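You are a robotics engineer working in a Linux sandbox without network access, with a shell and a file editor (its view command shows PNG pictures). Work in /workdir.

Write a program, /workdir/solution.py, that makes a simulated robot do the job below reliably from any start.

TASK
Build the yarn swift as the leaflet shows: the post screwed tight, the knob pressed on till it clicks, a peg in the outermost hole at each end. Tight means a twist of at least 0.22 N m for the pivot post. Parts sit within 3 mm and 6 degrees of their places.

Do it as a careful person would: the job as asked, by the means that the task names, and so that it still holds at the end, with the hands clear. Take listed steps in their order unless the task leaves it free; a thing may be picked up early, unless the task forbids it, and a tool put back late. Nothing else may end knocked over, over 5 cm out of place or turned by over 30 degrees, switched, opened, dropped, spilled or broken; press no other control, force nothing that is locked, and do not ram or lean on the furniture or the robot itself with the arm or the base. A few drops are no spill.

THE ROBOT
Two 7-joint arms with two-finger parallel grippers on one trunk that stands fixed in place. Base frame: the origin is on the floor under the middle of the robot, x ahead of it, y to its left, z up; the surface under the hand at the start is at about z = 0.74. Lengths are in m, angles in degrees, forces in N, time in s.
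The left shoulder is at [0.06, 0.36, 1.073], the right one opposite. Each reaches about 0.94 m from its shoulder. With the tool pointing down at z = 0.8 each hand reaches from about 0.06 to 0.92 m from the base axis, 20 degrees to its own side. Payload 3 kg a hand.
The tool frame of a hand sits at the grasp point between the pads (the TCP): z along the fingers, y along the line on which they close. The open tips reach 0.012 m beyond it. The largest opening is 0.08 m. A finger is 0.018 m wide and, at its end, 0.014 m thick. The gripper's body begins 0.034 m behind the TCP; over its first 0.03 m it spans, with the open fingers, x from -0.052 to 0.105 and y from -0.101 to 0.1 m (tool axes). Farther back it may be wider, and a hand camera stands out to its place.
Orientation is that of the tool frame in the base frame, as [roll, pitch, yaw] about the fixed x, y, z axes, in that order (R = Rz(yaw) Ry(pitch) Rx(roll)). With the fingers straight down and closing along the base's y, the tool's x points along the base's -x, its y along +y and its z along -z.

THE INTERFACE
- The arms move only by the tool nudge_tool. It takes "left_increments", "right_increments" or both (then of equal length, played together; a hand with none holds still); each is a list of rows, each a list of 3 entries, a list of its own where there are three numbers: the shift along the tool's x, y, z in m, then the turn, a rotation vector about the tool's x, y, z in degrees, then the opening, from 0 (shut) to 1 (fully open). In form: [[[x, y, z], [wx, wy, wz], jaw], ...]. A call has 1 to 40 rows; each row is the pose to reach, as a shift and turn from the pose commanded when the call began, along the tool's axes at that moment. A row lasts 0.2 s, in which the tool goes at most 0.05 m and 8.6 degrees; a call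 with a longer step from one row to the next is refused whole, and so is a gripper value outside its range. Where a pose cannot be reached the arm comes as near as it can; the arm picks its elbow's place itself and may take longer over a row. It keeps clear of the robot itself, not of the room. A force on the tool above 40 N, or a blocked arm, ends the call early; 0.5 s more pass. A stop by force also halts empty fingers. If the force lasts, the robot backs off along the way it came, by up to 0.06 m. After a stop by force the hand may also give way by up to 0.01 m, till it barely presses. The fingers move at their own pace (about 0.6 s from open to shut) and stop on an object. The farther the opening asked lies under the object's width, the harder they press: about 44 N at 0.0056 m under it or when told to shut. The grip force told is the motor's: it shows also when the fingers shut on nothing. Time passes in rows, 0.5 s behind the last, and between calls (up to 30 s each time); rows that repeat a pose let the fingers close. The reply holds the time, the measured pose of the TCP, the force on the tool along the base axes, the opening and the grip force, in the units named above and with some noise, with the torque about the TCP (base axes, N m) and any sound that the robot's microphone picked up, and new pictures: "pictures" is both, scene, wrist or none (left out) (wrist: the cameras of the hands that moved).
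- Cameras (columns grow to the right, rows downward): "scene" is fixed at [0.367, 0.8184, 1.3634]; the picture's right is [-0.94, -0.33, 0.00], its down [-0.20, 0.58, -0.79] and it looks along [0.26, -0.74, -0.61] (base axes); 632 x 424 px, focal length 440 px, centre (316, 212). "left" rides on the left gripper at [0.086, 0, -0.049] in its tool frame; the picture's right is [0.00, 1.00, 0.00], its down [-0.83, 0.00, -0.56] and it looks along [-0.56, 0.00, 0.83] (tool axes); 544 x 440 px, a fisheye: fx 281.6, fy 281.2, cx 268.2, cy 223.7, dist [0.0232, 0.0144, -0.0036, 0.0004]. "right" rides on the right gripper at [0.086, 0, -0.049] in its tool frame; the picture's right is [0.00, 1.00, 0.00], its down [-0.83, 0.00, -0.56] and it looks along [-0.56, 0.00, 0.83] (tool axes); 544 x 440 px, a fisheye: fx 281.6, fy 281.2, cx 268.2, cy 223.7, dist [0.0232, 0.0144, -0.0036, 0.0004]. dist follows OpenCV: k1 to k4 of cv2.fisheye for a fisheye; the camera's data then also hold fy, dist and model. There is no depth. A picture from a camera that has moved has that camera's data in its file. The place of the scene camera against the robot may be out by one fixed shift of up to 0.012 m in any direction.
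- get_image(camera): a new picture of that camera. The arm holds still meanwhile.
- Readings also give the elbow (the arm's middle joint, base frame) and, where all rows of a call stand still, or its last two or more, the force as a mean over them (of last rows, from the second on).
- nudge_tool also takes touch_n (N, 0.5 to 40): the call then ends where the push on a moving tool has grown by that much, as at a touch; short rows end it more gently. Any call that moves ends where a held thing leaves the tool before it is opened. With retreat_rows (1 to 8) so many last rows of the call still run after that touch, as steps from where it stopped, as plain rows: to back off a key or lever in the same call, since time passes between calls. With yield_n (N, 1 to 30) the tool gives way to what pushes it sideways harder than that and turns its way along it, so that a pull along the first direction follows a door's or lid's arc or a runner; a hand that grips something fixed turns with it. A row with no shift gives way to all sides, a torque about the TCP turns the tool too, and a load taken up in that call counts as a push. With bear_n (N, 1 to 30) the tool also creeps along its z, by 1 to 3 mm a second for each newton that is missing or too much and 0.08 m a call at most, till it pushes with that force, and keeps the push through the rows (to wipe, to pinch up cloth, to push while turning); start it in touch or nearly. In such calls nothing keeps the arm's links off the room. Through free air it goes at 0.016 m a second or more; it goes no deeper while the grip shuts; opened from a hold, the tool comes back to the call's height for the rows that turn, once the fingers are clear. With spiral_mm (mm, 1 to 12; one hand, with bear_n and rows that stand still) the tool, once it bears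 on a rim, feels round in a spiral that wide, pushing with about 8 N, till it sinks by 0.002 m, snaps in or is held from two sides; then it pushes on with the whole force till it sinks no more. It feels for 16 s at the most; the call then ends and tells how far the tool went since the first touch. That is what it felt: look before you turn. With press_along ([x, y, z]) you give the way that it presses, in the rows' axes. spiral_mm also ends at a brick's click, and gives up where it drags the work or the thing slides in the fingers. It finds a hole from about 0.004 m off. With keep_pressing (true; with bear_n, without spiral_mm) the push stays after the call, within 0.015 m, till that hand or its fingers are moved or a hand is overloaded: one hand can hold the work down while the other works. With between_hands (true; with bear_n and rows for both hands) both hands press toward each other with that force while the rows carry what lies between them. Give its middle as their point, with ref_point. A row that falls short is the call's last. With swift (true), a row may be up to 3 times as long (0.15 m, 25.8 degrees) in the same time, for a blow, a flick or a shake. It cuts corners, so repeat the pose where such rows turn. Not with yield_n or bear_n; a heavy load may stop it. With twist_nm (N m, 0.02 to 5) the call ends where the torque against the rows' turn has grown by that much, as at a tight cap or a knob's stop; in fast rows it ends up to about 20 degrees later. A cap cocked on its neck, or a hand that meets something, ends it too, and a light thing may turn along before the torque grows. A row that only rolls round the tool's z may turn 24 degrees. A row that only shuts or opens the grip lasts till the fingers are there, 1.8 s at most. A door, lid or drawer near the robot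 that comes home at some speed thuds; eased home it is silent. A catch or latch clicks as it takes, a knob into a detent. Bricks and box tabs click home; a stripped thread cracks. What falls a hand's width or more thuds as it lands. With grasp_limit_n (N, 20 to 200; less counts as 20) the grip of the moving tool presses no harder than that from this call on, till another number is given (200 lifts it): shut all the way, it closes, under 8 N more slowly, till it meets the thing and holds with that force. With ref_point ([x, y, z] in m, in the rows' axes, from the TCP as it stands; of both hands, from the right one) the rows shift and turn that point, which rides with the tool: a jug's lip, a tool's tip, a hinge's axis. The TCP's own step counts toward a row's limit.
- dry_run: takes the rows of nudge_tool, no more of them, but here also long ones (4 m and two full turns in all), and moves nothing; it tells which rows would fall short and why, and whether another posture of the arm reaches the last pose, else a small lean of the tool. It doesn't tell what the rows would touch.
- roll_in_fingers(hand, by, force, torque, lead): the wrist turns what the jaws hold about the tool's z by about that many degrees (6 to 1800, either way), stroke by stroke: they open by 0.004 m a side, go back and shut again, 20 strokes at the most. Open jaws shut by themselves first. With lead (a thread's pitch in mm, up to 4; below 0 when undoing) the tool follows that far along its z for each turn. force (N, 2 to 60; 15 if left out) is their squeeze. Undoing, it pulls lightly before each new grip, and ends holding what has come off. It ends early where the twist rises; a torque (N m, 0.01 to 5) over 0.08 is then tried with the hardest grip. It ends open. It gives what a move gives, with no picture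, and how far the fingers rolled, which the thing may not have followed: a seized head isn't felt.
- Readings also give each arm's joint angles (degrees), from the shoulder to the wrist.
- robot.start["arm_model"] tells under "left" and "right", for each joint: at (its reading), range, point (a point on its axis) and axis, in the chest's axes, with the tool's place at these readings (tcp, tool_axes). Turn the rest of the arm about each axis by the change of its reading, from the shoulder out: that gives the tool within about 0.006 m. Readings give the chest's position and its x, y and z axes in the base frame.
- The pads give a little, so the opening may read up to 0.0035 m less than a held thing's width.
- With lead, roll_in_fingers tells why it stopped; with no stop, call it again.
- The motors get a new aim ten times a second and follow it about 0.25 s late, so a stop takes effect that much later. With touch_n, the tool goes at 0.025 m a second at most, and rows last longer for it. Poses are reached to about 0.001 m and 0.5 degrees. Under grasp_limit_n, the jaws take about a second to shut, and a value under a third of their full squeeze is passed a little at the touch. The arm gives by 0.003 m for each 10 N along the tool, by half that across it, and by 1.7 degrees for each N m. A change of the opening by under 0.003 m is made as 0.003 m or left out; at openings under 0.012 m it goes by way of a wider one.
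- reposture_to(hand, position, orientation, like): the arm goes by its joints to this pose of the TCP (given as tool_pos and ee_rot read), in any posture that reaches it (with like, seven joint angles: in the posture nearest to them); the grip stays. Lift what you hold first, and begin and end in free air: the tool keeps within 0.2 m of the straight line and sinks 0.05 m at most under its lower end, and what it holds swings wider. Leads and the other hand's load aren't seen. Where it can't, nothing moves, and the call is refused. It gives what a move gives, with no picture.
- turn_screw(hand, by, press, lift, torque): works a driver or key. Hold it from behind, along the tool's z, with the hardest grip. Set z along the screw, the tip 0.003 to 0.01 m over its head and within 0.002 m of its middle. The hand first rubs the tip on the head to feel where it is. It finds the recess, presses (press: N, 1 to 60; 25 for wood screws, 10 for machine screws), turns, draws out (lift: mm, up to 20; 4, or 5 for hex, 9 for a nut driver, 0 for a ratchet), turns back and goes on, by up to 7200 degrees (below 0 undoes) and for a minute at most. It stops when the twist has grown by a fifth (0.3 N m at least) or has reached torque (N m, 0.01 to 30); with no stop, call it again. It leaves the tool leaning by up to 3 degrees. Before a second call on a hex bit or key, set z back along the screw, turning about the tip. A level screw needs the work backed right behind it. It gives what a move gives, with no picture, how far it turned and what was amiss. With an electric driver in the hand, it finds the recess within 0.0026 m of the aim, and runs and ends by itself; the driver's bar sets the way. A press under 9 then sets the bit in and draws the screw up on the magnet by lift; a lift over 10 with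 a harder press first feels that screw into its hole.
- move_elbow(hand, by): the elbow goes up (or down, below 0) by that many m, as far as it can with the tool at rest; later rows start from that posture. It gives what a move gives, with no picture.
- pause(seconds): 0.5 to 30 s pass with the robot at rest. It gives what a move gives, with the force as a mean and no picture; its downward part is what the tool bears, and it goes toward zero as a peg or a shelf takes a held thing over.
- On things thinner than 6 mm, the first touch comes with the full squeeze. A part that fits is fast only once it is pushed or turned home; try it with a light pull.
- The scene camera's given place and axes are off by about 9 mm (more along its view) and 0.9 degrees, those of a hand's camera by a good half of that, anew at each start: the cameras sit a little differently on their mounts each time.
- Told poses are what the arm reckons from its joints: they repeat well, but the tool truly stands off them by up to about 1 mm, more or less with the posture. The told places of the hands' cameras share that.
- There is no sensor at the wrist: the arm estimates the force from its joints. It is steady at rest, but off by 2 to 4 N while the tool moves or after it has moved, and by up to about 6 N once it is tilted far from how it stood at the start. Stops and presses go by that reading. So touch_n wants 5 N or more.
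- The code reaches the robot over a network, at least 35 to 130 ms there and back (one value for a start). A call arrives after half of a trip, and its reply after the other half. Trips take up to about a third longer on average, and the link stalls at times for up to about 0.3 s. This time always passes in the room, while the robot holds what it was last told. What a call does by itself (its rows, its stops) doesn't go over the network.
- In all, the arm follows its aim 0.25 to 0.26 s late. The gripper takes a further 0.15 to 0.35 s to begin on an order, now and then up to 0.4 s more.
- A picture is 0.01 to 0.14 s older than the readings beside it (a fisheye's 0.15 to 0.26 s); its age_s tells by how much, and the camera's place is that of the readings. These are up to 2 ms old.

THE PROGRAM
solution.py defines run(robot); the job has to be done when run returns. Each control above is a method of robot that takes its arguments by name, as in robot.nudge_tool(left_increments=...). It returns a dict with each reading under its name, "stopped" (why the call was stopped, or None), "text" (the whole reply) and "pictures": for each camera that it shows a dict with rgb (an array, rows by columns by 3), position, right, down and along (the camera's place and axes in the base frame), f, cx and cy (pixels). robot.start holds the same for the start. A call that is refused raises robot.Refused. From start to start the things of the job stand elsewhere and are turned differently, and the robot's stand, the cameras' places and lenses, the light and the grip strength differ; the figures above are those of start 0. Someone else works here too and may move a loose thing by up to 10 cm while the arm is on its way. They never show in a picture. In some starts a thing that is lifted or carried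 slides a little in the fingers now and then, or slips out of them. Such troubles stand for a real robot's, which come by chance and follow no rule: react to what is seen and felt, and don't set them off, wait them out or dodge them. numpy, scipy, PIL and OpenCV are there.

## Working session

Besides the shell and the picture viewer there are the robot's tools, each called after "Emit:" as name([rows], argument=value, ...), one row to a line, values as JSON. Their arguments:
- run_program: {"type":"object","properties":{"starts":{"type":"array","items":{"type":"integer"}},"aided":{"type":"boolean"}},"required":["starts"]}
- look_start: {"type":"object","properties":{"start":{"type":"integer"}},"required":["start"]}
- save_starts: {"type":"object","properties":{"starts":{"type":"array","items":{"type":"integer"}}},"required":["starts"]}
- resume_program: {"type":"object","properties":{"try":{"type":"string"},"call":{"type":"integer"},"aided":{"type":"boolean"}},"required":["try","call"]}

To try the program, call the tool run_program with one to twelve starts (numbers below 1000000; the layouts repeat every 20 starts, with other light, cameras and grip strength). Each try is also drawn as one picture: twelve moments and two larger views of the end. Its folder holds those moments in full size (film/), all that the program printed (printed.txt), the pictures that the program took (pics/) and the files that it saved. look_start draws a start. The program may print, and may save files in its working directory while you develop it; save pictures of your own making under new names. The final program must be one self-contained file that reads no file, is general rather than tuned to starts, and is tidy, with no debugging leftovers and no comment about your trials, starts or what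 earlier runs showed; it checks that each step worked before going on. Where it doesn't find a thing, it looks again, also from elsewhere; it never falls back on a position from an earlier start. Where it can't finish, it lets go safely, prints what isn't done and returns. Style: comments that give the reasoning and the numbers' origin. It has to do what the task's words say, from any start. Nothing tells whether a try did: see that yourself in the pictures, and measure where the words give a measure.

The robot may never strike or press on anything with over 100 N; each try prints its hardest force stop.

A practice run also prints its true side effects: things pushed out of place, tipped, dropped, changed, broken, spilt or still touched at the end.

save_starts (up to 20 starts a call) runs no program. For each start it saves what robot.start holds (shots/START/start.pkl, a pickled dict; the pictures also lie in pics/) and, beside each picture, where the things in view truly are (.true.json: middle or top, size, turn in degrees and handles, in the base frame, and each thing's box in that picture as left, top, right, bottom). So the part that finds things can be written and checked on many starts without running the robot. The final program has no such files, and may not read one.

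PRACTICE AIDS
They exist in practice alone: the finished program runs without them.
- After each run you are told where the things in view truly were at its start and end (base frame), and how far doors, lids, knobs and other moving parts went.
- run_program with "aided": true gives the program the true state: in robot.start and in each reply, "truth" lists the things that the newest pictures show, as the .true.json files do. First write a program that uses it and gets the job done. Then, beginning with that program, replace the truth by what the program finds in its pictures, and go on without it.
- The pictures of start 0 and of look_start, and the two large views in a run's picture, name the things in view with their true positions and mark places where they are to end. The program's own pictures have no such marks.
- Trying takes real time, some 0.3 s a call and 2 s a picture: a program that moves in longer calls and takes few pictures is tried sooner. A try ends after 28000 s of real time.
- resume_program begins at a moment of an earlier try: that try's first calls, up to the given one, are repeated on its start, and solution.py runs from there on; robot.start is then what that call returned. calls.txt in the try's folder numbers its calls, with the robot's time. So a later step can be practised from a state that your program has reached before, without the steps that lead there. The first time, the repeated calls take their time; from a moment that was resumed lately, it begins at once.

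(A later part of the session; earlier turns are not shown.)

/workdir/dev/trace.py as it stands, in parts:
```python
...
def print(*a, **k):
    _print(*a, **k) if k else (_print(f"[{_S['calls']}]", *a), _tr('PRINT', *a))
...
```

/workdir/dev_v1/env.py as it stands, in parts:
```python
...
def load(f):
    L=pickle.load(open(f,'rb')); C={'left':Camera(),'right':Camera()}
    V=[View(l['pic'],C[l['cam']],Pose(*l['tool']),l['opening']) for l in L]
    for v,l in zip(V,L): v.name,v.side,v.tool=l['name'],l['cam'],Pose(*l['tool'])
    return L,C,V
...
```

```bash
cd /workdir/dev; cat p6_bench.py
```

```text
# ----------------------------------------------------------------------------- room and grips

Grip = namedtuple("Grip", "cost pose width thickness firm")      # pose: of the tool, in the part's frame
FINGER_ROOM = 6 * MM       # on each side of a part as the open fingers come down


def gap(boxes, pose, cloud):
    """How far boxes in that pose are from the nearest point of the cloud; negative if they cut into it."""
    local = pose.inverse()(cloud[np.abs(cloud - pose.p).max(1) < 0.3])
    return min(np.maximum(low - local, local - high).max(1).min(initial=1.0) for low, high in boxes)


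def hand_gap(pose, opening, cloud):
    """The same for the hand, and with the table."""
    boxes = finger_boxes(opening) + HAND_BOXES
    lowest = min(pose((low + high) / 2)[2] - np.abs(pose.R[2]) @ (high - low) / 2 for low, high in boxes)
    return min(gap(boxes, pose, cloud), lowest - TABLE_Z)


def backed_off(tool, by):
    """The tool moved away from a grip, as nearly upward as the jaws allow."""
    closing = tool.R[:, 1]
    return tool.shifted(by * unit(Z - closing[2] * closing))


def quarter_roll(part):
    """By how many degrees, in whole quarter turns, a bar lies rolled off its proper underside."""
    return 90 * round(roll_of(part.pose) / 90) if part.shape in BARS else 0


def straightened(part):
    """The part's pose without a tilt that is only noise, or a peg's play in its hole."""
    bar, up = part.shape in BARS, part.pose.R @ turn(-quarter_roll(part) * X) @ Z
    if angle_between(up, Z) > (2 if bar else 7):
        return part.pose
    return part.pose.turned(swing(up, Z), part.pose((0 if bar else 0.73) * part.shape.height * Z))


def bar_grips(part):
    """Across the bar and close beside the notch, with 9 mm between a finger and the bar that is to cross it."""
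    shape, quarter = part.shape, quarter_roll(part)
    roll, beside = roll_of(part.pose) - quarter, shape.width / 2 / MM + 18
    width, height = (shape.height, shape.width) if quarter % 180 else (shape.width, shape.height)
    sides = (-1,) if quarter else (1, -1)       # 1: the camera is over the notch; -1 leaves that way free for the other hand
    for skew in np.arange(0, abs(roll) + 1, 7) * np.sign(roll):        # the hand is too wide to follow every roll
        across = width * np.cos(np.radians(skew)) + height * abs(np.sin(np.radians(skew)))
        middle = Pose(-shape.height / 2 * Z, turn(-(quarter + skew) * X))
        for yaw, side, offset, lean, depth in product((0, 180), sides, (beside, 52, 72, 100), (0, 8, -12, -25), (5, 3, 0, -3, -6, -8.5)):
            firm = depth > -5 and abs(skew) < 10 and offset < 80
            cost = (offset - beside) / 15 + (side < 0) + abs(lean) / 10 + (5 - depth) / 3 + abs(skew) / 4 + 8 * (not firm)
            pose = middle @ Pose(side * offset * MM * level(yaw) + (height / 2 - depth * MM) * Z, tool_axes(yaw, lean))
            yield Grip(cost, pose, across + 2 * FINGER_ROOM, width, firm)


# Grips on turned parts: height of the TCP over the foot and thickness there (mm), and the leans that suit. The heights
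# keep the fingertips off whatever the part stands on, and its top (or the axle through it) off the palm.
TURNED_GRIPS = {POST: [(70, 8, (0,)), (28, 34, (-45, -55))],
                COLLAR: [(15, 32, (0,)), (17, 32, (-20, 10, -45, 45))],
                KNOB: [(22, 27, (0, -20, 15, -35, -45, -55))],
                PEG: [(82, 12.5, (0, 15, -15, 25, -25, 35, -35)), (70, 12.5, (45, -45, 55, -55))]}


def turned_grips(part):
    """From any side if the part stands; if it lies, with the jaws level."""
    up = part.pose.R[2]
    yaws = range(0, 360, 15) if up[2] > 0.99 else (heading(up), heading(up) + 180)
    for (height, thickness, leans), yaw in product(TURNED_GRIPS[part.shape], yaws):
        across = thickness * MM if height == 70 and part.shape is POST else part.shape.width
        for lean, short in product(leans, (0,) if up[2] > 0.99 else (0, 4, 8)):      # a thin lying part is taken with the tips
            pose = Pose(height * MM * Z + short * MM * up, tool_axes(yaw, lean))
            yield Grip(abs(lean) / 10 + short / 3, pose, across + 2 * FINGER_ROOM, thickness * MM, True)


def variants(shape, pose):
    """The poses in which a part looks the same."""
    return [pose @ flat((0, 0, 0), yaw) for yaw in ((0, 180) if shape in BARS else range(0, 360, 15))]


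def strain(arm, tool, opening, cloud):
    """What speaks against a hand pose: little room, joints near their limits, a long way round. Infinite if it can't be."""
    ease = arm.chain.ease(tool) if tool.R[2, 2] < -0.5 else -90
    if ease < 3:
        return np.inf
    room = min(hand_gap(backed_off(tool, by), opening, cloud) for by in (0, 0.02, 0.045))
    if room < 0.8 * MM:
        return np.inf
    return max(0, 18 - ease) / 4 + max(0, 4 - room / MM) * 0.6 + abs(arm.split(tool)[3] - arm.split(arm.aim)[3]) / 150


# ----------------------------------------------------------------------------- moving about the table

OVERVIEW_Z = 1.06          # the fingertips clear the leaflet, the tallest thing, by 4 cm
CAMERA_AT, CAMERA_ALONG, CAMERA_ELEVATION = np.array([0.086, 0, -0.049]), np.array([-0.56, 0, 0.83]), 56      # data sheet
FINGERS_IN_CAMERA = np.array([0, -0.56, 0.83])
MEETING = np.array([0.52, 0, OVERVIEW_Z])      # where one hand passes a bar to the other
HOVER = 0.06               # from here the camera has the place of the grip in the middle of its picture


class Bench:
    """Both arms and the things on the table: looking, picking up and setting down, whatever the part."""

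    def __init__(self, robot, things):
        self.robot, self.things, self.sounds = robot, things, []
        self.arms = [Arm(robot, side, self.sounds) for side in ("left", "right")]
        self.table = None

    def present(self, *without):
        return [thing for thing in self.things if thing.pose and thing not in without]

    def cloud(self, *without):
        return np.concatenate([np.zeros((0, 3))] + [thing.pose(thing.shape.skin) for thing in self.present(*without)])

    def nearest_arm(self, point):
        return min(self.arms, key=lambda arm: np.linalg.norm(point - arm.chain.points[0]))

    def other(self, arm):
        return next(other for other in self.arms if other is not arm)

    def park(self, arm):
        rest = Pose([0.42, arm.sign * 0.46, OVERVIEW_Z], DOWN)
        if np.linalg.norm(arm.aim.p - rest.p) > 0.02:
            self.hop(arm, rest)
        if abs(arm.joints[2]) > 25:        # the elbow has drifted aside, which shortens the reach
            arm.note(self.robot.reposture_to(hand=arm.side, position=rest.p.tolist(), orientation=[180, 0, 180],
                                             like=arm.chain.solve(rest).tolist()))
            arm.aim = arm.pose

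    def hop(self, arm, goal):
        """Up, across and down, no higher than the hand and its load need."""
        cloud = self.cloud(arm.held)

        def clear(pose):
            return (hand_gap(pose, max(arm.width, arm.opening), cloud) > 12 * MM
                    and (not arm.held or gap([arm.held.shape.bounds], pose @ arm.grip, cloud) > 12 * MM))

        z = max(arm.aim.p[2], goal.p[2])
        while z < OVERVIEW_Z + 0.04 and not all(map(clear, arm.way(arm.aim.at_height(z), goal.at_height(z), 0.025))):
            z += 0.015
        arm.move(*[arm.within_reach(end.at_height(z)) for end in (arm.aim, goal) if end.p[2] < z], goal)

    def travel(self, arm, goal):
        self.park(self.other(arm))
        self.hop(arm, goal)

    def look(self, arm, target, bearings, elevation=60, distance=0.22):
        """Views of a point from those bearings (counted from the arm's own direction), or as near to them as there is room."""
        views, cloud = [], self.cloud()
        arm.width = FULL_OPENING
        for bearing in bearings:
            for farther, share in product((0, 0.04, 0.08, 0.14), (1, 0.6, 0.2)):
                axes = tool_axes(arm.azimuth(target) + bearing * share, CAMERA_ELEVATION - elevation)
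                pose = Pose(target - axes @ (CAMERA_AT + (distance + farther) * CAMERA_ALONG), axes)
                if arm.chain.ease(pose) > 6 and hand_gap(pose, FULL_OPENING, cloud) > 15 * MM:
                    self.travel(arm, pose)
                    views.append(arm.view())
                    break
        return views

    def choose_grip(self, part, goal):
        """The (cost, arm, grip) that serves best both to take the part and, if it is firm, to put it at the goal."""
        pose, everything, others = straightened(part), self.cloud(), self.cloud(part)
        grips = (bar_grips if part.shape in BARS else turned_grips)(part.at(pose))
        best, at_goal = (np.inf, None, None), {}
        for grip, arm in product(sorted(grips, key=lambda grip: grip.cost), self.arms):
            cost = grip.cost + (arm is not self.nearest_arm(pose.p))
            if cost < best[0]:
                cost += strain(arm, pose @ grip.pose, grip.width, everything)
            if cost < best[0] and grip.firm and not quarter_roll(part):
                key = arm.side, *grip.pose.inverse().p.round(4), *grip.pose.R[2].round(3)       # alike from all sides
                if key not in at_goal:
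                    at_goal[key] = min(strain(arm, end @ grip.pose, grip.width, others) for end in variants(part.shape, goal))
                cost += at_goal[key]
            if cost < best[0]:
                best = cost, arm, grip
        return best

    def pick(self, part, goal):
        """Takes the part firmly, in a way that suits the goal, and gives the arm that holds it."""
        for _ in range(5):
            if part.shape in BARS or straightened(part) is part.pose:       # one view does not show how it leans
                views = self.look(self.nearest_arm(part.pose.p), part.pose.p, (-60, 60))
                if not settle(part, views, self.present()):
                    raise Setback(f"the {part.name} is not where it was")
            _, arm, grip = self.choose_grip(part, goal)
            if not grip:
                raise Setback(f"no hand can get at the {part.name}")
            arm.width = grip.width
            planned = straightened(part) @ grip.pose
            self.travel(arm, backed_off(planned, HOVER))
            if not best_fit([part], [Pose()], [arm.view()], (3, 3, 0.7, 1, 1, 2), self.present(), reaches=(16, 10, 6, 4, 3)):
                raise Setback(f"the {part.name} is not where it was")
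            tool = straightened(part) @ grip.pose
            if np.linalg.norm(tool.p - planned.p) > 5 * MM:
                continue
            self.reach_down(arm, tool)
            self.grasp(arm, part, straightened(part), grip)
            arm.move(backed_off(arm.aim, 0.025), step=6 * MM)
            if grip.firm and arm.opening < grip.thickness + 1.5 * MM:       # wider means that it is held by its corners
                if not quarter_roll(part):
                    return arm
                arm = self.turn_over(arm)
            self.set_aside(arm)
        raise Setback(f"got no firm hold of the {part.name}")

    def reach_down(self, arm, tool):
        """Brings the open fingers round a part. If a tip lands on something just short of the aim, that depth will do."""
        arm.move(backed_off(tool, 0.045))
        arm.follow(arm.way(arm.aim, tool, 5 * MM) + [tool], touch_n=12)
        short = arm.pose.p[2] - tool.p[2]
        if short > 5 * MM:
            raise Setback("a finger met something on the way down")
        if short > 1.3 * MM:
            arm.follow([arm.pose.raised(0.7 * MM)])

    def grasp(self, arm, part, pose, grip):
        arm.jaws(0)
        part.handled = True
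        if not max(2 * MM, grip.thickness - 6 * MM) < arm.opening < grip.width - 3 * MM:
            arm.jaws(grip.width)
            raise Setback(f"the fingers missed the {part.name}")
        held = arm.pose.inverse() @ pose
        arm.held, arm.grip = part, held.shifted(-held(grip.pose.p)[1] * Y)       # the jaws centre it

    def turn_over(self, giver):
        """Passes a bar that lay on its side or back to the other hand, which takes it from its top. Gives that hand."""
        bar, taker = giver.held, self.other(giver)
        self.travel(giver, Pose(MEETING, DOWN))
        self.check_grip(giver, giver.view())
        toward = turn(-giver.sign * angle_between(giver.grip.R[:, 2], -Z) / 2 * X)       # each hand rolls half the way
        hand = np.concatenate([box_skin(low, high, 8 * MM) for low, high in HAND_BOXES + finger_boxes(FULL_OPENING)])
        options = []
        for spin, yaw, side in product((0, 180), (0, 180), (1, -1)):
            give = Pose(MEETING, toward @ tool_axes(spin))
            grip = Grip(0, Pose(side * 72 * MM * X - 5 * MM * Z, tool_axes(yaw)), 0.06, bar.shape.width, True)
            take = give @ giver.grip @ grip.pose
            if take.R[1, 2] * taker.sign < 0 and hand_gap(take, grip.width, give(hand)) > 0.02:
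                options.append((min(giver.chain.ease(give, 150), taker.chain.ease(take, 150)), give, take, grip))
        ease, give, take, grip = max(options, key=lambda option: option[0], default=(0, None, None, None))
        if ease < 3:
            raise Setback(f"the {bar.name} cannot be turned over as it is held")
        back = Pose(-0.08 * Z)
        taker.width = grip.width
        giver.move(give)
        taker.move(take @ back)
        taker.move(take, step=8 * MM)
        try:
            self.grasp(taker, bar, bar.pose, grip)
        except Setback:
            taker.move(take @ back, step=0.015)
            raise
        giver.held = None
        giver.jaws(grip.width)
        giver.move(give @ back, step=0.015)
        self.travel(taker, Pose(MEETING, DOWN))
        self.check_grip(taker, taker.view())
        return taker

    def check_grip(self, arm, view):
        """Sees how the part sits in the fingers now: between the pads it can slide, and swivel about their axis."""
        part, tool = arm.held, arm.pose
        slides = [(0, 0, 0), (0, 7, 0), (0, 14, 0)] + [(side * x, z, side * swivel) for side in (1, -1)
                                                       for x, z, swivel in ((7, 0, 0), (5, 5, 0), (0, 0, 12), (0, 5, 25))]
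        moves = [tool @ Pose((x * MM, 0, z * MM), turn(swivel * Y)) @ tool.inverse() for x, z, swivel in slides]
        if not best_fit([part], moves, [view], (3, 0.7, 3, 1, 5, 1), self.present(), reaches=(20, 12, 7, 4, 3), frame=tool):
            raise Setback(f"the {part.name} does not show in the fingers")
        arm.grip = tool.inverse() @ part.pose

    def hand_for(self, arm, goal):
        """The best pose of the hand that has its part at the goal."""
        cloud, opening = self.cloud(arm.held), arm.opening + 2 * FINGER_ROOM
        tools = [end @ arm.grip.inverse() for end in variants(arm.held.shape, goal)]
        strains = [strain(arm, tool.raised(2 * MM), opening, cloud) for tool in tools]
        return tools[np.argmin(strains)] if min(strains) < np.inf else None

    def sink(self, arm, tool, step=4 * MM, give=3.5 * MM):
        """Lowers the hand in steps, till it is there or is held up by `give`. Tells how far it is short."""
        while arm.aim.p[2] > tool.p[2] + 1e-6 and arm.lag < give:
            z = max(arm.aim.p[2] - step, tool.p[2])
            stopped = arm.follow([tool.at_height((arm.aim.p[2] + z) / 2), tool.at_height(z)])
            if stopped:
                raise Setback(f"the {arm.side} hand was stopped ({stopped})")
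        return arm.pose.p[2] - tool.p[2]

    def release(self, arm):
        """Takes the load off and opens."""
        width = (arm.held.shape.width if arm.held else arm.opening) + 2 * FINGER_ROOM
        if arm.lag > MM:
            arm.follow([arm.aim.raised(arm.lag)])
        arm.held = None
        arm.jaws(width)

    def let_go(self, arm):
        if arm.width == 0:
            self.release(arm)
        arm.move(backed_off(arm.aim, HOVER), step=15 * MM)

    def free_spots(self, part, room):
        """Poses on the bare table with that much room round them, the nearest first."""
        shape, cloud, lying = part.shape, self.cloud(part), Pose(R=turn(quarter_roll(part) * X))
        rest = TABLE_Z - lying(shape.skin)[:, 2].min() + RUBBER_FEET * (shape in (STUD_BAR, CROSS_FOOT) and not quarter_roll(part))
        steps = np.arange(-0.24, 0.25, 0.015)
        changes = grid(steps, steps, (0, 15, -15, 35, -35, 60, -60, 90) if shape in BARS else (0,)).reshape(-1, 3)
        for x, y, yaw in changes[np.argsort(np.linalg.norm(changes * (1, 1, 2 * MM), axis=1))]:
            spot = flat(part.pose.p + (x, y, 0), heading(part.pose.R[:, 0]) + yaw).at_height(rest) @ lying
            if self.on_table(spot(shape.skin[::7]), 0.03) and gap([shape.bounds], spot, cloud) > room:
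                yield spot

    def on_table(self, points, margin):
        cells = np.clip(((points - TABLE_GRID[0, 0]) / CELL)[:, :2].astype(int), 0, np.array(self.table.shape) - 1)
        return self.table[cells[:, 0], cells[:, 1]].min() > margin

    def set_down(self, arm, spots):
        """Puts the held part down at the first of the spots that the hand can serve."""
        tool = next(filter(None, (self.hand_for(arm, spot) for spot in spots)), None)
        if not tool:
            raise Setback(f"there is no room to put the {arm.held.name} down")
        self.travel(arm, tool.raised(0.016))
        self.sink(arm, tool.raised(-2 * MM), give=1.5 * MM)
        self.let_go(arm)

    def set_aside(self, arm):
        part = arm.held
        self.set_down(arm, self.free_spots(part, 0.028 if part.shape in BARS else 0.08))
```

```bash
cd /workdir/dev; cat p7_job.py
```

```text
# ----------------------------------------------------------------------------- the swift

FOOT_TOP = TABLE_Z + RUBBER_FEET + STUD_BAR.height
PITCH = 1.25 * MM          # an M8 thread
THREAD = 4 * PITCH         # the post stands this high on the stud before it is turned
AXLE = 8 * MM
TIGHT = 0.22               # N m, as the task says
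STROKE, SHORT_STROKE = 150, 30       # degrees that the wrist can turn at a time with the hand upright, and leaning
RESTS = {STUD_BAR: 23 * MM, CROSS_FOOT: 23 * MM, LOWER_ARM: 31 * MM, UPPER_ARM: 31 * MM,       # over the table, as laid out
         POST: 5 * MM, COLLAR: 5 * MM, KNOB: 5 * MM, PEG: 7 * MM}
SPINNING = LOWER_ARM, UPPER_ARM, PEG
# Where each part sits, counted from the top of the foot, and how far above that it first meets the stud, axle or hole.
SEATS = {STUD_BAR: flat((0, 0, 0)), CROSS_FOOT: flat((0, 0, 0), 90), POST: flat(THREAD * Z), COLLAR: flat(50 * MM * Z),
         LOWER_ARM: flat(80 * MM * Z), UPPER_ARM: flat(80 * MM * Z, 90), KNOB: flat(81.5 * MM * Z)}
PEG_SEATS = [flat(ARM_HOLES[-1] * level(yaw) + 64 * MM * Z) for yaw in (0, 90, 180, 270)]
ENTRY = {CROSS_FOOT: 24 * MM, POST: 14 * MM - THREAD, COLLAR: 44 * MM, LOWER_ARM: 32 * MM, UPPER_ARM: 23 * MM,
         KNOB: 12.5 * MM, PEG: 16 * MM}


class Builder(Bench):
    def __init__(self, robot):
        self.stud_bar, self.cross_foot = Part(STUD_BAR, name="studded bar"), Part(CROSS_FOOT, name="cross foot")
        self.lower_arm, self.upper_arm = Part(LOWER_ARM, name="lower arm"), Part(UPPER_ARM, name="upper arm")
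        self.post, self.collar, self.knob = Part(POST, name="post"), Part(COLLAR, name="collar"), Part(KNOB, name="knob")
        self.pegs = [Part(PEG, name="peg") for _ in PEG_SEATS]
        self.leaflet = Part(LEAFLET)
        super().__init__(robot, [self.stud_bar, self.cross_foot, self.upper_arm, self.lower_arm, self.knob, self.post,
                                 self.collar, Part(PEG_TRAY), *self.pegs, Part(ARM_TRAY), self.leaflet])
        self.built = {}        # the parts that are in place, with their seats
        self.centre, self.foot_yaw, self.arm_yaw = None, 0.0, 0.0

    # ---- knowing where things are

    def place(self, shape, seat):
        return flat(self.centre, self.arm_yaw if shape in SPINNING else self.foot_yaw) @ seat

    def arrange(self, centre):
        """Stands the model of what is built upright at that point."""
        self.centre = np.array([centre[0], centre[1], FOOT_TOP])
        if self.lower_arm not in self.built:
            self.arm_yaw = self.foot_yaw
        for part, seat in self.built.items():
            part.pose = self.place(part.shape, seat)

    def track_foot(self, views, moves=(Pose(),)):
        foot = [part for part in self.built if part.shape not in SPINNING]
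        if not best_fit(foot, moves, views, STANDING, self.present(), frame=Pose(self.centre)):
            raise Setback("the foot is not where it was")
        self.foot_yaw = heading(self.stud_bar.pose.R[:, 0])
        self.arrange(self.stud_bar.pose.p)

    def track_arms(self, views, yaws=(0,)):
        top = [part for part in self.built if part.shape not in (STUD_BAR, CROSS_FOOT)]
        moves = [Pose().turned(turn(yaw * Z), self.centre) for yaw in yaws]
        if not best_fit(top, moves, views, (2, 2, 0.3, 0.2, 0.2, 4), self.present(), frame=Pose(self.lower_arm.pose.p)):
            raise Setback("the arms are not where they were")
        self.arm_yaw = heading(self.lower_arm.pose.R[:, 0])
        self.arrange(self.lower_arm.pose.p)

    def track(self, views):
        """Brings up to date what the next part goes on: the foot stands loose, and the arms spin."""
        if self.lower_arm in self.built:
            self.track_arms(views, (0, 4, -4))
        else:
            self.track_foot(views)

    def overview(self, attempt):
        """Views of the whole table; each new attempt takes them from other directions."""
        views = []
        for arm in self.arms:
            arm.width = FULL_OPENING
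            for x, y in (0.45, 0.22), (0.72, 0.06), (0.72, 0.42), (0.46, 0.56):
                self.travel(arm, Pose([x, arm.sign * y, OVERVIEW_Z], tool_axes((0, 25, -25)[attempt % 3], -12)))
                views.append(arm.view())
        return views

    def identify(self, views, afresh=True):
        """Finds everything; unless `afresh`, only what is no longer where it was."""
        search = Search(views)
        self.table = cv2.distanceTransform(search.table, cv2.DIST_L2, 5) * CELL
        self.leaflet.pose = next((pose for _, pose in search.candidates(LEAFLET_FOOT, attitudes([0], range(-60, 61, 3)), 1)), None)
        lost = {thing: thing.pose for thing in self.things if thing not in self.built and thing is not self.leaflet}
        for thing in lost:
            thing.pose = None
        if self.built:
            self.find_foot(search)

        def still_there(thing):
            trial = thing.at(lost[thing])
            return trial.pose if trial.pose and settle(trial, views, search.known) and trial.support > CLEAR else None

        # A part that is stuck half way on is in no pose that the search knows, so its last pose is tried in any case.
        for way in (search.find, still_there) if afresh else (still_there, search.find):
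            for thing in [thing for thing in lost if not thing.pose]:
                thing.pose = way(thing)
                if thing.pose:
                    search.know(thing)
        for twins in (self.stud_bar, self.cross_foot), (self.lower_arm, self.upper_arm):
            if views[0].camera.calibrated and all(part in lost and part.pose for part in twins):
                search.tell_apart(*twins)

    def find_foot(self, search):
        """Finds what is built. A cross looks much the same after a quarter turn, so the least turn is taken."""
        places = [flat(pose.p, self.foot_yaw + wrap(heading(pose.R[:, 0]) - self.foot_yaw, 90)).at_height(FOOT_TOP)
                  for _, pose in search.candidates(STUD_BAR, LAID_OUT[STUD_BAR], 3)]
        self.track_foot(search.views, [Pose()] + [place @ self.stud_bar.pose.inverse() for place in places])
        if self.lower_arm in self.built:
            self.track_arms(search.views, sorted(range(-180, 180, 6), key=abs))
        for part in self.built:
            search.know(part)

    def survey(self, attempt):
        """Every second attempt distrusts what was known."""
        views = self.overview(attempt)
        self.identify(views, afresh=attempt % 2 == 0)
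        if not views[0].camera.calibrated:
            self.calibrate(views)

    def calibrate(self, views):
        """A camera may sit a centimetre off its stated place. Views of the same parts from several sides show how."""
        parts = [part for part in self.present(self.leaflet) if part.shape.colour is not BLUE]
        if len(parts) < 4:
            raise Setback("the parts were not found")
        for arm in self.arms:
            for y in 0, 0.35:
                target = min((part.pose.p for part in parts), key=lambda p: np.hypot(p[0] - 0.5, p[1] - arm.sign * y))
                views += self.look(arm, target, [60 * arm.sign], 65) + self.look(arm, target, [0], 52, 0.16)
                views += self.look(arm, target, [-70 * arm.sign])
        for reaches in (14, 14, 10, 6, 4, 3), (5, 4, 3, 2.5):
            for arm in self.arms:
                parts = [part for part in self.present(self.leaflet) if part.shape.colour is not BLUE]
                fit(parts, [view for view in views if view.camera is arm.camera], LOOSE, reaches=reaches, camera=arm.camera)
                # The views fix the camera's height least well; the things' known heights over the table do that.
                too_high = np.median([part.pose.p[2] - TABLE_Z - RESTS[part.shape] for part in sorted(parts, key=lambda part: -part.support)[:7]])
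                arm.camera.mount = arm.camera.mount.shifted(np.clip(too_high, -3 * MM, 3 * MM) * FINGERS_IN_CAMERA)
                arm.camera.calibrated = True
            self.identify(views)

    def need(self, *parts):
        for part in parts:
            if not part.pose:
                raise Setback(f"the {part.name} was not found")

    # ---- the steps

    def suits(self, site):
        """Whether the swift can be built there: in easy reach of both hands, and with room for feet, arms and fingers."""
        reach = [np.linalg.norm((site.p - arm.chain.points[0])[:2]) for arm in self.arms]
        feet = variants(STUD_BAR, site)[:1] + [site @ SEATS[CROSS_FOOT]]
        cloud = self.cloud(self.stud_bar, self.cross_foot, self.post)
        return (max(reach) < 0.72        # a leaning hand reaches 0.885 m, and the farthest peg is 0.165 m beyond the post
                and all(self.on_table(foot(STUD_BAR.skin[::7]), 0.01) and gap(CROSS_FOOT.boxes, foot, cloud) > 0.012
                        and gap(LOWER_ARM.boxes, foot @ SEATS[LOWER_ARM], cloud) > 0.025 for foot in feet))

    def make_foot(self):
        self.built = {}
        self.need(self.stud_bar, self.cross_foot)
        bar = self.stud_bar
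        crossed = np.linalg.norm(bar.pose.p - self.cross_foot.pose.p) < 0.03
        if not crossed and not self.suits(flat(bar.pose.p, heading(bar.pose.R[:, 0]))):
            site = next((spot for spot in self.free_spots(bar, 0.028)
                         if all(self.suits(spot.shifted(4 * MM * d)) for d in (X, -X, Y, -Y))), None)
            if site:
                self.set_down(self.pick(bar, site), [site])
        self.built = {bar: SEATS[STUD_BAR]}
        self.foot_yaw = heading(bar.pose.R[:, 0])
        self.arrange(bar.pose.p)
        try:
            self.add(self.cross_foot)
        except Setback:
            self.built = {}        # till they are joined, the two bars have to be told apart again
            raise

    def sits(self, part, seat, views):
        """Whether the views show the part in its seat, well within the 3 mm and 6 degrees allowed."""
        self.track(views)
        goal = self.place(part.shape, seat)
        seen = part.at(goal)
        fit([seen], views, (2, 2, 2, 3, 3, 3), self.present(part))
        off = goal.inverse() @ seen.pose
        return seen.support > 0.6 and np.linalg.norm(off.p) < 2.5 * MM and angle_between(off.R[:, 2], Z) < 4.5

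    def add(self, part, seat=None):
        """Puts a part in its seat, unless it is there already, and checks that it sits."""
        seat = seat or SEATS[part.shape]
        self.need(part)
        goal = self.place(part.shape, seat)
        arm = self.nearest_arm(goal.p)
        there = np.linalg.norm(part.pose.p - goal.p) < 6 * MM and self.sits(part, seat, self.look(arm, goal.p, (-45, 45), 45))
        if not there:
            arm = self.pick(part, goal)
            self.insert(arm, seat)
            self.let_go(arm)
            if not (self.sits(part, seat, [arm.view()]) or self.sits(part, seat, self.look(arm, goal.p, (-45, 45), 45))):
                raise Setback(f"the {part.name} does not sit")
        self.built[part] = seat
        self.arrange(self.centre)

    def line_up(self, arm, seat, above, aside=0.0):
        """Holds the part over its seat and looks at both, so that the camera's errors cancel. Gives the hand's final pose."""
        def hand():
            tool = self.hand_for(arm, self.place(arm.held.shape, seat))
            if not tool:
                raise Setback(f"the {arm.held.name} cannot be put on as it is held")
            return tool

        tool = hand()
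        self.travel(arm, tool.raised(ENTRY[arm.held.shape] + above).shifted(aside * tool.R[:, 1]))
        view = arm.view()
        self.check_grip(arm, view)
        self.track([view])
        return hand()

    def insert(self, arm, seat):
        part, entry = arm.held, ENTRY[arm.held.shape]
        for feel in 0 * X, X, -X, Y, -Y:        # the chamfers catch 2.5 mm; if the part does not go on, try that much aside
            tool = self.line_up(arm, seat, 0.025, 0.04 if part.shape in BARS else 0)      # a bar hides what is under it
            tool = tool.shifted(2 * MM * feel)
            arm.move(tool.at_height(max(arm.aim.p[2], tool.p[2] + entry + 0.02)), tool.raised(entry + 3 * MM), step=0.012)
            if part.shape is PEG:      # a push on an arm's end levers the knob off, so the peg falls its last 4 mm
                home = self.sink(arm, tool.raised(4 * MM), give=1.5 * MM) < 2 * MM
            else:
                home = self.sink(arm, tool.raised(-MM)) < 5 * MM
            if home:
                return
            arm.move(tool.raised(entry + 0.02), step=6 * MM)
        raise Setback(f"the {part.name} would not go on")

    def post_hand(self, height, lean, sweep, *touched):
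        """The arm and pose (from the post's foot) with the least strain all through a clockwise turn by `sweep`."""
        cloud, foot = self.cloud(self.post, *touched), flat(self.post.pose.p)
        yaws = range(-180, 180, 15)
        options = []
        for arm in self.arms:
            strains = [strain(arm, foot @ Pose(height * Z, tool_axes(yaw, lean)), POST.width + 2 * FINGER_ROOM, cloud) for yaw in yaws]
            options += [(max(strains[i - k] for k in range(sweep // 15 + 1)), arm, yaw) for i, yaw in enumerate(yaws)]
        cost, arm, yaw = min(options, key=lambda option: option[0])
        if cost == np.inf:
            raise Setback("no hand can get at the post")
        return arm, Pose(height * Z, tool_axes(yaw, lean))

    def reach_post(self, arm, grip, width):
        arm.width = width + 2 * FINGER_ROOM
        self.travel(arm, grip.shifted(self.post.pose.p + HOVER * Z))
        self.track([arm.view()])
        self.reach_down(arm, grip.shifted(self.post.pose.p))

    def post_rise(self, arm):
        """How high the post stands over the foot, seen from low down."""
        views = self.look(arm, self.centre + 0.03 * Z, (-40, 40), 35, 0.2)
        self.track_foot(views)
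        fit([self.stud_bar, self.cross_foot], views, (1, 1, 2, 0.3, 0.3, 1), self.present(), frame=Pose(self.centre))
        if fit([self.post], views, (1, 1, 4, 1, 1, 1), self.present()) < SEEN:
            raise Setback("the post does not show on the foot")
        rise = self.post.pose.p[2] - self.stud_bar.pose.p[2]
        self.built[self.post] = flat(np.clip(rise, 0, THREAD) * Z)
        self.arrange(self.centre)
        return rise

    def hold_post(self, arm, thickness, press):
        """Grips the post and bears down on it, about 2 N for each mm, as the loose foot would spin with it otherwise."""
        arm.jaws(0)
        if abs(arm.opening - thickness) > 4 * MM:
            raise Setback("the fingers missed the post")
        arm.follow([arm.aim.raised(-press * share) for share in (1 / 3, 2 / 3, 1)])

    def turn_post(self, arm, sweep, rows):
        """Clockwise, as seen from above."""
        stopped = arm.follow([arm.aim.turned(turn(-sweep * (k + 1) / rows * Z), arm.aim.p) for k in range(rows)])
        if stopped:
            raise Setback(f"the {arm.side} hand was stopped ({stopped})")

    def run_post_down(self):
        """Spins the post down by its axle. That slips in the fingers once the post is seated, so a stroke too many does no harm."""
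        for _ in range(3):
            arm, grip = self.post_hand(70 * MM, 0, STROKE)
            self.reach_post(arm, grip, AXLE)
            start = arm.aim
            for _ in range(int(self.built[self.post].p[2] / PITCH * 360 / STROKE) + 3):
                arm.move(start)
                self.hold_post(arm, AXLE, 4.5 * MM)
                self.turn_post(arm, STROKE, 20)
                self.release(arm)
            self.let_go(arm)
            if self.post_rise(arm) < 0.9 * MM:
                return
        raise Setback("the post does not go down")

    def wrench(self, arm, press):
        """One short stroke at the post's wood, which ends early at twice the twist asked for. Gives the twist that it met."""
        self.hold_post(arm, POST.width, press)
        slack = arm.wind_up
        for _ in range(12):
            self.turn_post(arm, SHORT_STROKE / 12, 2)
            if arm.wind_up - slack > 2 * TIGHT:
                break
        loaded = arm.wind_up
        self.release(arm)
        return loaded - max(slack, arm.wind_up)

    def tighten_post(self):
        """The thin axle would slip in the fingers, so a leaning hand takes the wood."""
        firm = 0
        for stroke in range(14):
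            arm, grip = self.post_hand(32 * MM, -45, SHORT_STROKE)
            self.reach_post(arm, grip, POST.width)
            firm += self.wrench(arm, min(6 + stroke / 2, 9) * MM) > TIGHT + 0.1       # the gauge scatters by 0.04 N m
            self.let_go(arm)
            if firm == 2:         # the second shows that the first has held
                if self.post_rise(arm) > 1.5 * MM:
                    raise Setback("the post is tight but not down")
                self.built[self.post] = flat((0, 0, 0))
                return self.arrange(self.centre)
        raise Setback("the post does not get tight")

    def press_knob(self):
        """With the shut fingertips, under which the knob can stand straight; between the pads it would swivel and jam."""
        if self.knob_is_fast():
            return
        arm, touch = self.post_hand(SEATS[KNOB].p[2] + KNOB.height + TIP, 0, 0, self.knob)
        self.travel(arm, touch.shifted(self.centre + 0.04 * Z))
        if not self.sits(self.knob, SEATS[KNOB], [arm.view()]):
            raise Setback("the knob is not on the axle")
        arm.jaws(0)
        arm.move(touch.shifted(self.centre + 4 * MM * Z), step=8 * MM)
        before = arm.force
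        while not self.knob_is_fast() and np.linalg.norm(arm.force - before) < 31 and arm.aim.p[2] > FOOT_TOP + touch.p[2] - 0.02:
            arm.follow([arm.aim.raised(-2 * MM)] * 2)       # about 5 N a step; push fits take up to 25 N, and 40 N stop the arm
        arm.move(arm.aim.raised(HOVER), step=8 * MM)
        if not self.knob_is_fast():
            raise Setback("the knob did not click")

    def knob_is_fast(self):
        """It snaps as it goes on and pops as it comes off."""
        heard = " ".join(self.sounds)
        return heard.rfind("snap") > heard.rfind("pop")

    def add_peg(self):
        """The farthest free hole first, so that the hand need not reach over pegs."""
        loose = [peg for peg in self.pegs if peg not in self.built and peg.pose]
        if not loose:
            raise Setback("no loose peg was found")
        free = [seat for seat in PEG_SEATS if seat not in self.built.values()]
        for peg, seat in product(loose, free):
            if np.linalg.norm(peg.pose.p - self.place(PEG, seat).p) < 0.025:       # left there by the last attempt
                return self.add(peg, seat)
        shoulder = self.nearest_arm(loose[0].pose.p).chain.points[0]
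        seat = max(free, key=lambda seat: np.linalg.norm(self.place(PEG, seat).p - shoulder))
        return self.add(min(loose, key=lambda peg: self.choose_grip(peg, self.place(PEG, seat))[0]), seat)

    # ---- the job

    def free_hands(self):
        """After a setback: puts down what is still held and backs off."""
        for arm in self.arms:
            if arm.held:
                arm.jaws(0)
                if arm.opening > 2 * MM:
                    arm.move(arm.aim.raised(0.05), step=0.01)
                    self.set_aside(arm)
                arm.held = None
            if arm.pose.p[2] < OVERVIEW_Z - HOVER:
                self.let_go(arm)

    def build(self):
        """Does the leaflet's steps in order. Gives those that are not done."""
        steps = [("crossing the foot bars", self.make_foot), ("standing the post on the stud", partial(self.add, self.post)),
                 ("screwing the post down", self.run_post_down), ("tightening the post", self.tighten_post)]
        steps += [(f"putting on the {part.name}", partial(self.add, part)) for part in (self.collar, self.lower_arm, self.upper_arm, self.knob)]
        steps += [("pressing the knob on", self.press_knob)]
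        steps += [(f"putting in peg {k + 1}", self.add_peg) for k in range(len(self.pegs))]
        steps += [("checking the knob", self.press_knob)]
        attempt = 0
        while steps and attempt < 6:
            try:
                if attempt or self.table is None:
                    self.free_hands()
                    self.survey(attempt)
                steps[0][1]()
                steps, attempt = steps[1:], 0
            except (Setback, self.robot.Refused) as trouble:
                print(f"{steps[0][0]}: {trouble}")
                attempt += 1
        return [name for name, _ in steps]


def run(robot):
    builder = Builder(robot)
    undone = builder.build()
    try:
        if undone:
            builder.free_hands()
        for arm in builder.arms:
            builder.park(arm)
    except (Setback, robot.Refused) as trouble:
        print(f"clearing the hands: {trouble}")
    print("Not done: " + "; ".join(undone) if undone else "The swift is built.")
```

```bash
cd /workdir; ls runs | tail -20; for s in 53 55; do echo == $s; grep -n -i -m3 "other arm\|out of reach" runs/025_start$s/trace.txt | cut -c1-400; grep -n "wrench" runs/025_start$s/trace.txt | cut -c1-200; done; cat dev/runlib.py; cat dev/env.py
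```

```text
021_start51
021_start57
021_start58
021_start59
022_start42
023_start42
024_start42
025_start43
025_start44
025_start46
025_start49
025_start50
025_start51
025_start52
025_start53
025_start54
025_start55
025_start56
025_start57
026_start5
== 53
114:[241 t518 c74] nudge_tool ['left hand out of reach, approached as far as the arm can: row 9 (row 9: the arm would meet the other arm; short by 0.004 m and 0.0 degrees)'] None
115:[241 t518 c74] PRINT putting on the collar: the left hand did not get to its place (out of reach)
116:[242 t520 c74] nudge_tool ['left hand out of reach, approached as far as the arm can: row 4 (row 4: the arm would meet the other arm; short by 0.011 m and 0.0 degrees)'] None
105:[224 t482 c71] wrench 0.41 [478.8  32.6 795.9] y-167.3 up[-39.5  -8.9] j [23.3 54.  18.3 80.7  4.1 87.9 25.5] wind [5.3]
108:[235 t503 c72] wrench 0.65 [479.8  33.  795. ] y-167.8 up[-39.7  -8.8] j [ -6.7  51.   39.6 102.5  -0.6  70.3  43.5] wind [6.1]
== 55
94:[208 t445 c72] nudge_tool ['left hand out of reach, approached as far as the arm can: row 17 (row 17: the arm would meet the other arm; short by 0.011 m and 0.0 degrees)'] None
95:[208 t445 c72] PRINT putting on the collar: the left hand did not get to its place (out of reach)
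113:[227 t486 c82] nudge_tool ['left hand out of reach, approached as far as the arm can: row 17 (row 17: the arm would meet the other arm; short by 0.02 m and 1.0 degrees)'] None
82:[177 t388 c69] wrench 0.24 [550.    9.5 796. ] y-77.2 up[  8.9 -39.5] j [ 20.   57.1  36.7  85.1 -62.6  91.3 -25.3] wind [3.7]
85:[188 t402 c70] wrench 0.47 [550.4   9.3 795.4] y-65.2 up[ 17.1 -36.9] j [ 17.7  54.   37.9  92.9 -70.2  85.6 -29.7] wind [3.9 4.5]
88:[200 t417 c70] wrench 0.57 [550.3   9.1 794.6] y-67.6 up[ 15.6 -37.7] j [ 18.7  54.6  37.2  91.3 -68.4  86.7 -28.8] wind [3.9 3.4 5.7]
exec(open('/workdir/dev/env.py').read())
np.set_printoptions(precision=1)
class Run:
    def __init__(s,d):
        s.d=d=d if os.path.isdir(d) else glob.glob(f'/workdir/runs/{d}*')[0] if '_' in d else sorted(glob.glob(f'/workdir/runs/*start{d}/log.pkl'))[-1][:-8]
        s.L=L=pickle.load(open(d+'/log.pkl','rb')); s.C={}; s.fits=L['fits']
        for k,(p,R,t) in L['cams'].items():
            c=s.C[k]=Camera(); c.mount,c.tint,c.calibrated=Pose(p,R),t,True
    def view(s,i):
        l=s.L['views'][i]; pic=dict(l['pic']); pic['rgb']=cv2.imdecode(pic['rgb'],1)
        v=View(pic,s.C[l['cam']],Pose(*l['tool']),l['opening']); v.tool=Pose(*l['tool']); v.id=i; v.opening=l['opening']
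        t=l['truth']; v.truth=t['things'] if isinstance(t,dict) else t
        return v
    def parts(s,i): return [Part(globals()[n],Pose(p,R),n) for n,p,R in s.fits[i]['parts']]
def label(im,t):
    im=np.ascontiguousarray(im); cv2.putText(im,str(t),(4,16),0,.55,(255,255,255),2); return im
def save(ims,cols=3,f='/workdir/v/s.png'):
    h=max(i.shape[0] for i in ims); w=max(i.shape[1] for i in ims); cols=min(cols,len(ims))
    out=np.zeros((-(-len(ims)//cols)*h,cols*w,3),np.uint8)
    for k,i in enumerate(ims): out[k//cols*h:k//cols*h+i.shape[0],k%cols*w:k%cols*w+i.shape[1]]=i
    cv2.imwrite(f,out[...,::-1])
import glob,os,time
for f in sorted(glob.glob('/workdir/dev/p[0-9]_*.py'))+['/workdir/dev/dbg.py']:
    exec(compile(open(f).read(),f,'exec'))
def things_of(L):
    T=[]
    for l in L:
        tr=l['truth']; tr=tr['things'] if isinstance(tr,dict) else tr
        for t in tr:
            if not any(u['name']==t['name'] and np.allclose(u['centre'],t['centre'],atol=.003) for u in T): T.append(t)
    return T
DATA=sorted(glob.glob('/workdir/data/s*.pkl'))
def load(f):
    L=pickle.load(open(f,'rb')); C={'left':Camera(),'right':Camera()}
    V=[View(l['pic'],C[l['cam']],Pose(*l['tool']),l['opening']) for l in L]
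    for v,l in zip(V,L): v.name,v.side,v.tool=l['name'],l['cam'],Pose(*l['tool'])
    return L,C,V
def tray_part(t):
    c=[*t['centre'][:2],.74]
    return Part(ARM_TRAY,flat(c,t['yaw']+90)) if 'arm tray' in t['name'] else Part(PEG_TRAY,flat(c,t['yaw']+90))
def load_cal(f):
    M=pickle.load(open('/workdir/data/mounts.pk','rb'))
    L=pickle.load(open(f,'rb')); C={'left':Camera(),'right':Camera()}
    for s in C: C[s].mount=Pose(*M[f,s]); C[s].calibrated=True
    V=[View(l['pic'],C[l['cam']],Pose(*l['tool']),l['opening']) for l in L]
    for v,l in zip(V,L): v.name,v.side,v.tool=l['name'],l['cam'],Pose(*l['tool'])
    return L,C,V
```

```bash
cd /workdir; python - <<'E'
import json,glob
for s in range(20):
    d={}
    for f in glob.glob(f'shots/{s}/**/*.true.json',recursive=True):
        j=json.load(open(f))
        for t in (j if isinstance(j,list) else j.get('things',j)):
            d[t['name']]=t
    if s==0: print(list(d), d[list(d)[0]])
    def p(n):
        for k in d:
            if n in k:
                t=d[k]; c=t.get('middle') or t.get('top') or t.get('center'); return f"{c[0]:.2f},{c[1]:+.2f}"
        return '-'
    print(s,*[f"{n}:{p(n)}" for n in ('stud','cross','post','collar','knob','peg','arm','leaflet')])
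E
```

```text
['studded foot bar', 'cross foot', 'bearing collar', 'notched arm', 'yarn peg', 'pivot post', 'axle knob', 'blue peg tray', 'blue arm tray'] {'name': 'studded foot bar', 'centre': [0.704, 0.068, 0.758], 'size': [0.242, 0.036, 0.037], 'yaw': -109.0, 'tilt': 0, 'foot_top_z': [0.74, 0.777], 'box': [108, 185, 266, 257]}Traceback (most recent call last):
  File "<stdin>", line 14, in <module>
  File "<stdin>", line 12, in p
TypeError: 'NoneType' object is not subscriptable
```

```bash
cd /workdir; python - <<'E'
import json,glob
for s in range(20):
    d={}
    for f in glob.glob(f'shots/{s}/**/*.true.json',recursive=True):
        j=json.load(open(f))
        for t in (j if isinstance(j,list) else j.get('things',j)):
            d[t['name']]=t
    def p(n):
        for k in d:
            if n in k:
                t=d[k]; c=t['centre']; return f"{c[0]:.2f},{c[1]:+.2f}"
        return '-'
    print(s,*[f"{n}:{p(n)}" for n in ('stud','cross','post','collar','knob','yarn peg','arm tray')])
E
for s in 53 55; do echo == $s; grep -B8 -A3 -m1 "other arm" runs/025_start$s/trace.txt | cut -c1-260; done
```

```text
0 stud:0.70,+0.07 cross:0.64,+0.28 post:0.56,-0.31 collar:0.51,-0.19 knob:0.50,-0.25 yarn peg:0.64,-0.33 arm tray:0.72,+0.40
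1 stud:0.61,-0.04 cross:0.58,+0.17 post:0.47,-0.40 collar:0.43,-0.27 knob:0.42,-0.33 yarn peg:0.55,-0.43 arm tray:0.68,+0.31
2 stud:0.58,+0.01 cross:0.46,+0.19 post:0.51,-0.34 collar:0.41,-0.24 knob:0.43,-0.30 yarn peg:0.59,-0.32 arm tray:0.56,+0.33
3 stud:0.53,-0.09 cross:0.69,+0.01 post:0.46,-0.52 collar:0.38,-0.41 knob:0.39,-0.47 yarn peg:0.55,-0.52 arm tray:0.60,+0.17
4 stud:0.68,+0.05 cross:0.62,+0.32 post:0.69,-0.30 collar:0.61,-0.20 knob:0.62,-0.26 yarn peg:0.78,-0.30 arm tray:0.62,+0.43
5 stud:0.57,-0.07 cross:0.53,+0.16 post:0.46,-0.44 collar:0.43,-0.31 knob:0.41,-0.36 yarn peg:0.54,-0.47 arm tray:0.69,+0.31
6 stud:0.52,+0.02 cross:0.36,+0.02 post:0.46,-0.43 collar:0.38,-0.31 knob:0.39,-0.37 yarn peg:0.54,-0.43 arm tray:0.50,+0.31
7 stud:0.61,+0.12 cross:0.65,+0.33 post:0.52,-0.28 collar:0.48,-0.15 knob:0.47,-0.21 yarn peg:0.60,-0.30 arm tray:0.57,+0.46
8 stud:0.59,+0.07 cross:0.50,+0.18 post:0.47,-0.32 collar:0.44,-0.19 knob:0.43,-0.25 yarn peg:0.56,-0.35 arm tray:0.63,+0.40
9 stud:0.48,+0.10 cross:0.46,+0.30 post:0.51,-0.28 collar:0.42,-0.18 knob:0.43,-0.24 yarn peg:0.60,-0.27 arm tray:0.45,+0.39
10 stud:0.73,+0.08 cross:0.68,+0.19 post:0.56,-0.33 collar:0.56,-0.19 knob:0.53,-0.24 yarn peg:0.64,-0.37 arm tray:-
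11 stud:0.65,+0.05 cross:0.78,+0.08 post:0.47,-0.30 collar:0.50,-0.17 knob:0.46,-0.22 yarn peg:0.53,-0.37 arm tray:0.69,+0.35
12 stud:0.55,+0.05 cross:0.67,+0.14 post:0.57,-0.32 collar:0.45,-0.24 knob:0.48,-0.30 yarn peg:0.64,-0.29 arm tray:0.58,+0.40
13 stud:0.48,+0.03 cross:0.36,+0.00 post:0.49,-0.41 collar:0.38,-0.32 knob:0.40,-0.38 yarn peg:0.57,-0.39 arm tray:0.46,+0.35
14 stud:0.61,+0.07 cross:0.61,+0.32 post:0.52,-0.30 collar:0.47,-0.17 knob:0.47,-0.23 yarn peg:0.60,-0.32 arm tray:0.71,+0.40
15 stud:0.55,+0.01 cross:0.52,+0.23 post:0.44,-0.39 collar:0.34,-0.30 knob:0.36,-0.35 yarn peg:0.52,-0.38 arm tray:0.61,+0.34
16 stud:0.56,+0.06 cross:0.70,+0.26 post:0.54,-0.34 collar:0.45,-0.23 knob:0.46,-0.29 yarn peg:0.62,-0.33 arm tray:0.64,+0.37
17 stud:0.73,-0.01 cross:0.64,+0.16 post:0.55,-0.33 collar:0.49,-0.21 knob:0.49,-0.27 yarn peg:0.63,-0.34 arm tray:0.78,+0.34
18 stud:0.63,+0.02 cross:0.66,+0.54 post:0.49,-0.33 collar:0.41,-0.21 knob:0.42,-0.27 yarn peg:0.57,-0.33 arm tray:0.70,+0.40
19 stud:0.57,+0.13 cross:0.42,+0.20 post:0.64,-0.25 collar:0.52,-0.20 knob:0.56,-0.25 yarn peg:0.71,-0.20 arm tray:0.47,+0.39
== 53
[228 t494 c72] fit#23 track_foot<track [44] True STUD_BAR [479.7  32.9 763.5] y-90.8 up[-0.2  0.1] 0.71 0.97 0.99
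[230 t497 c72] reach_down err [ 0.6 -0.2 -0.2]
[235 t503 c72] wrench 0.65 [479.8  33.  795. ] y-167.8 up[-39.7  -8.8] j [ -6.7  51.   39.6 102.5  -0.6  70.3  43.5] wind [6.1]
[240 t514 c72] fit#24 track_foot<post_rise [45, 46] True STUD_BAR [477.9  32.7 763.2] y-91.7 up[-0.2 -0. ] 0.91 0.95 1.00
[240 t514 c72] fit#25 post_rise<g [45, 46] 0.89 STUD_BAR [478.2  32.8 763.2] y-91.7 up[-0.1  0.1] 0.84 0.95
[240 t514 c73] fit#26 post_rise<g [45, 46] 0.99 POST [477.7  32.7 763.5] y-91.7 up[ 0.  -0.2] 0.99
[240 t514 c73] post_rise 0.38
[240 t514 c74] choose_grip collar cost 1.1 left [ 0.  0. 15.] y165.0 up[0. 0.] firm True
[241 t518 c74] nudge_tool ['left hand out of reach, approached as far as the arm can: row 9 (row 9: the arm would meet the other arm; short by 0.004 m and 0.0 degrees)'] None
[241 t518 c74] PRINT putting on the collar: the left hand did not get to its place (out of reach)
[242 t520 c74] nudge_tool ['left hand out of reach, approached as far as the arm can: row 4 (row 4: the arm would meet the other arm; short by 0.011 m and 0.0 degrees)'] None
[242 t520 c74] PRINT putting on the collar: the left hand did not get to its place (out of reach)
== 55
[191 t406 c70] fit#21 track_foot<track [33] True STUD_BAR [550.4   9.6 762.3] y-83.3 up[-0.1  0. ] 0.95 0.94 0.97
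[193 t410 c70] reach_down err [ 0.3  0.1 -0.2]
[200 t417 c70] wrench 0.57 [550.3   9.1 794.6] y-67.6 up[ 15.6 -37.7] j [ 18.7  54.6  37.2  91.3 -68.4  86.7 -28.8] wind [3.9 3.4 5.7]
[205 t429 c71] fit#22 track_foot<post_rise [34, 35] True STUD_BAR [550.4   9.6 762.5] y-84.2 up[0.1 0.2] 0.94 0.90 0.99
[205 t429 c71] fit#23 post_rise<g [34, 35] 0.93 STUD_BAR [550.5   9.7 762.5] y-84.2 up[0.2 0.2] 0.93 0.92
[205 t429 c71] fit#24 post_rise<g [34, 35] 0.99 POST [550.1   9.4 763. ] y-84.2 up[0.3 0.4] 0.99
[205 t429 c71] post_rise 0.56
[205 t429 c72] choose_grip collar cost 1.1 left [ 0.  0. 15.] y165.0 up[0. 0.] firm True
[208 t445 c72] nudge_tool ['left hand out of reach, approached as far as the arm can: row 17 (row 17: the arm would meet the other arm; short by 0.011 m and 0.0 degrees)'] None
[208 t445 c72] PRINT putting on the collar: the left hand did not get to its place (out of reach)
[225 t470 c76] fit#25 track_foot<find_foot [41, 42, 43] True STUD_BAR [550.8   8.8 762.4] y-84.3 up[0.  0.1] 0.90 0.94 1.00
[225 t470 c81] identify 
```

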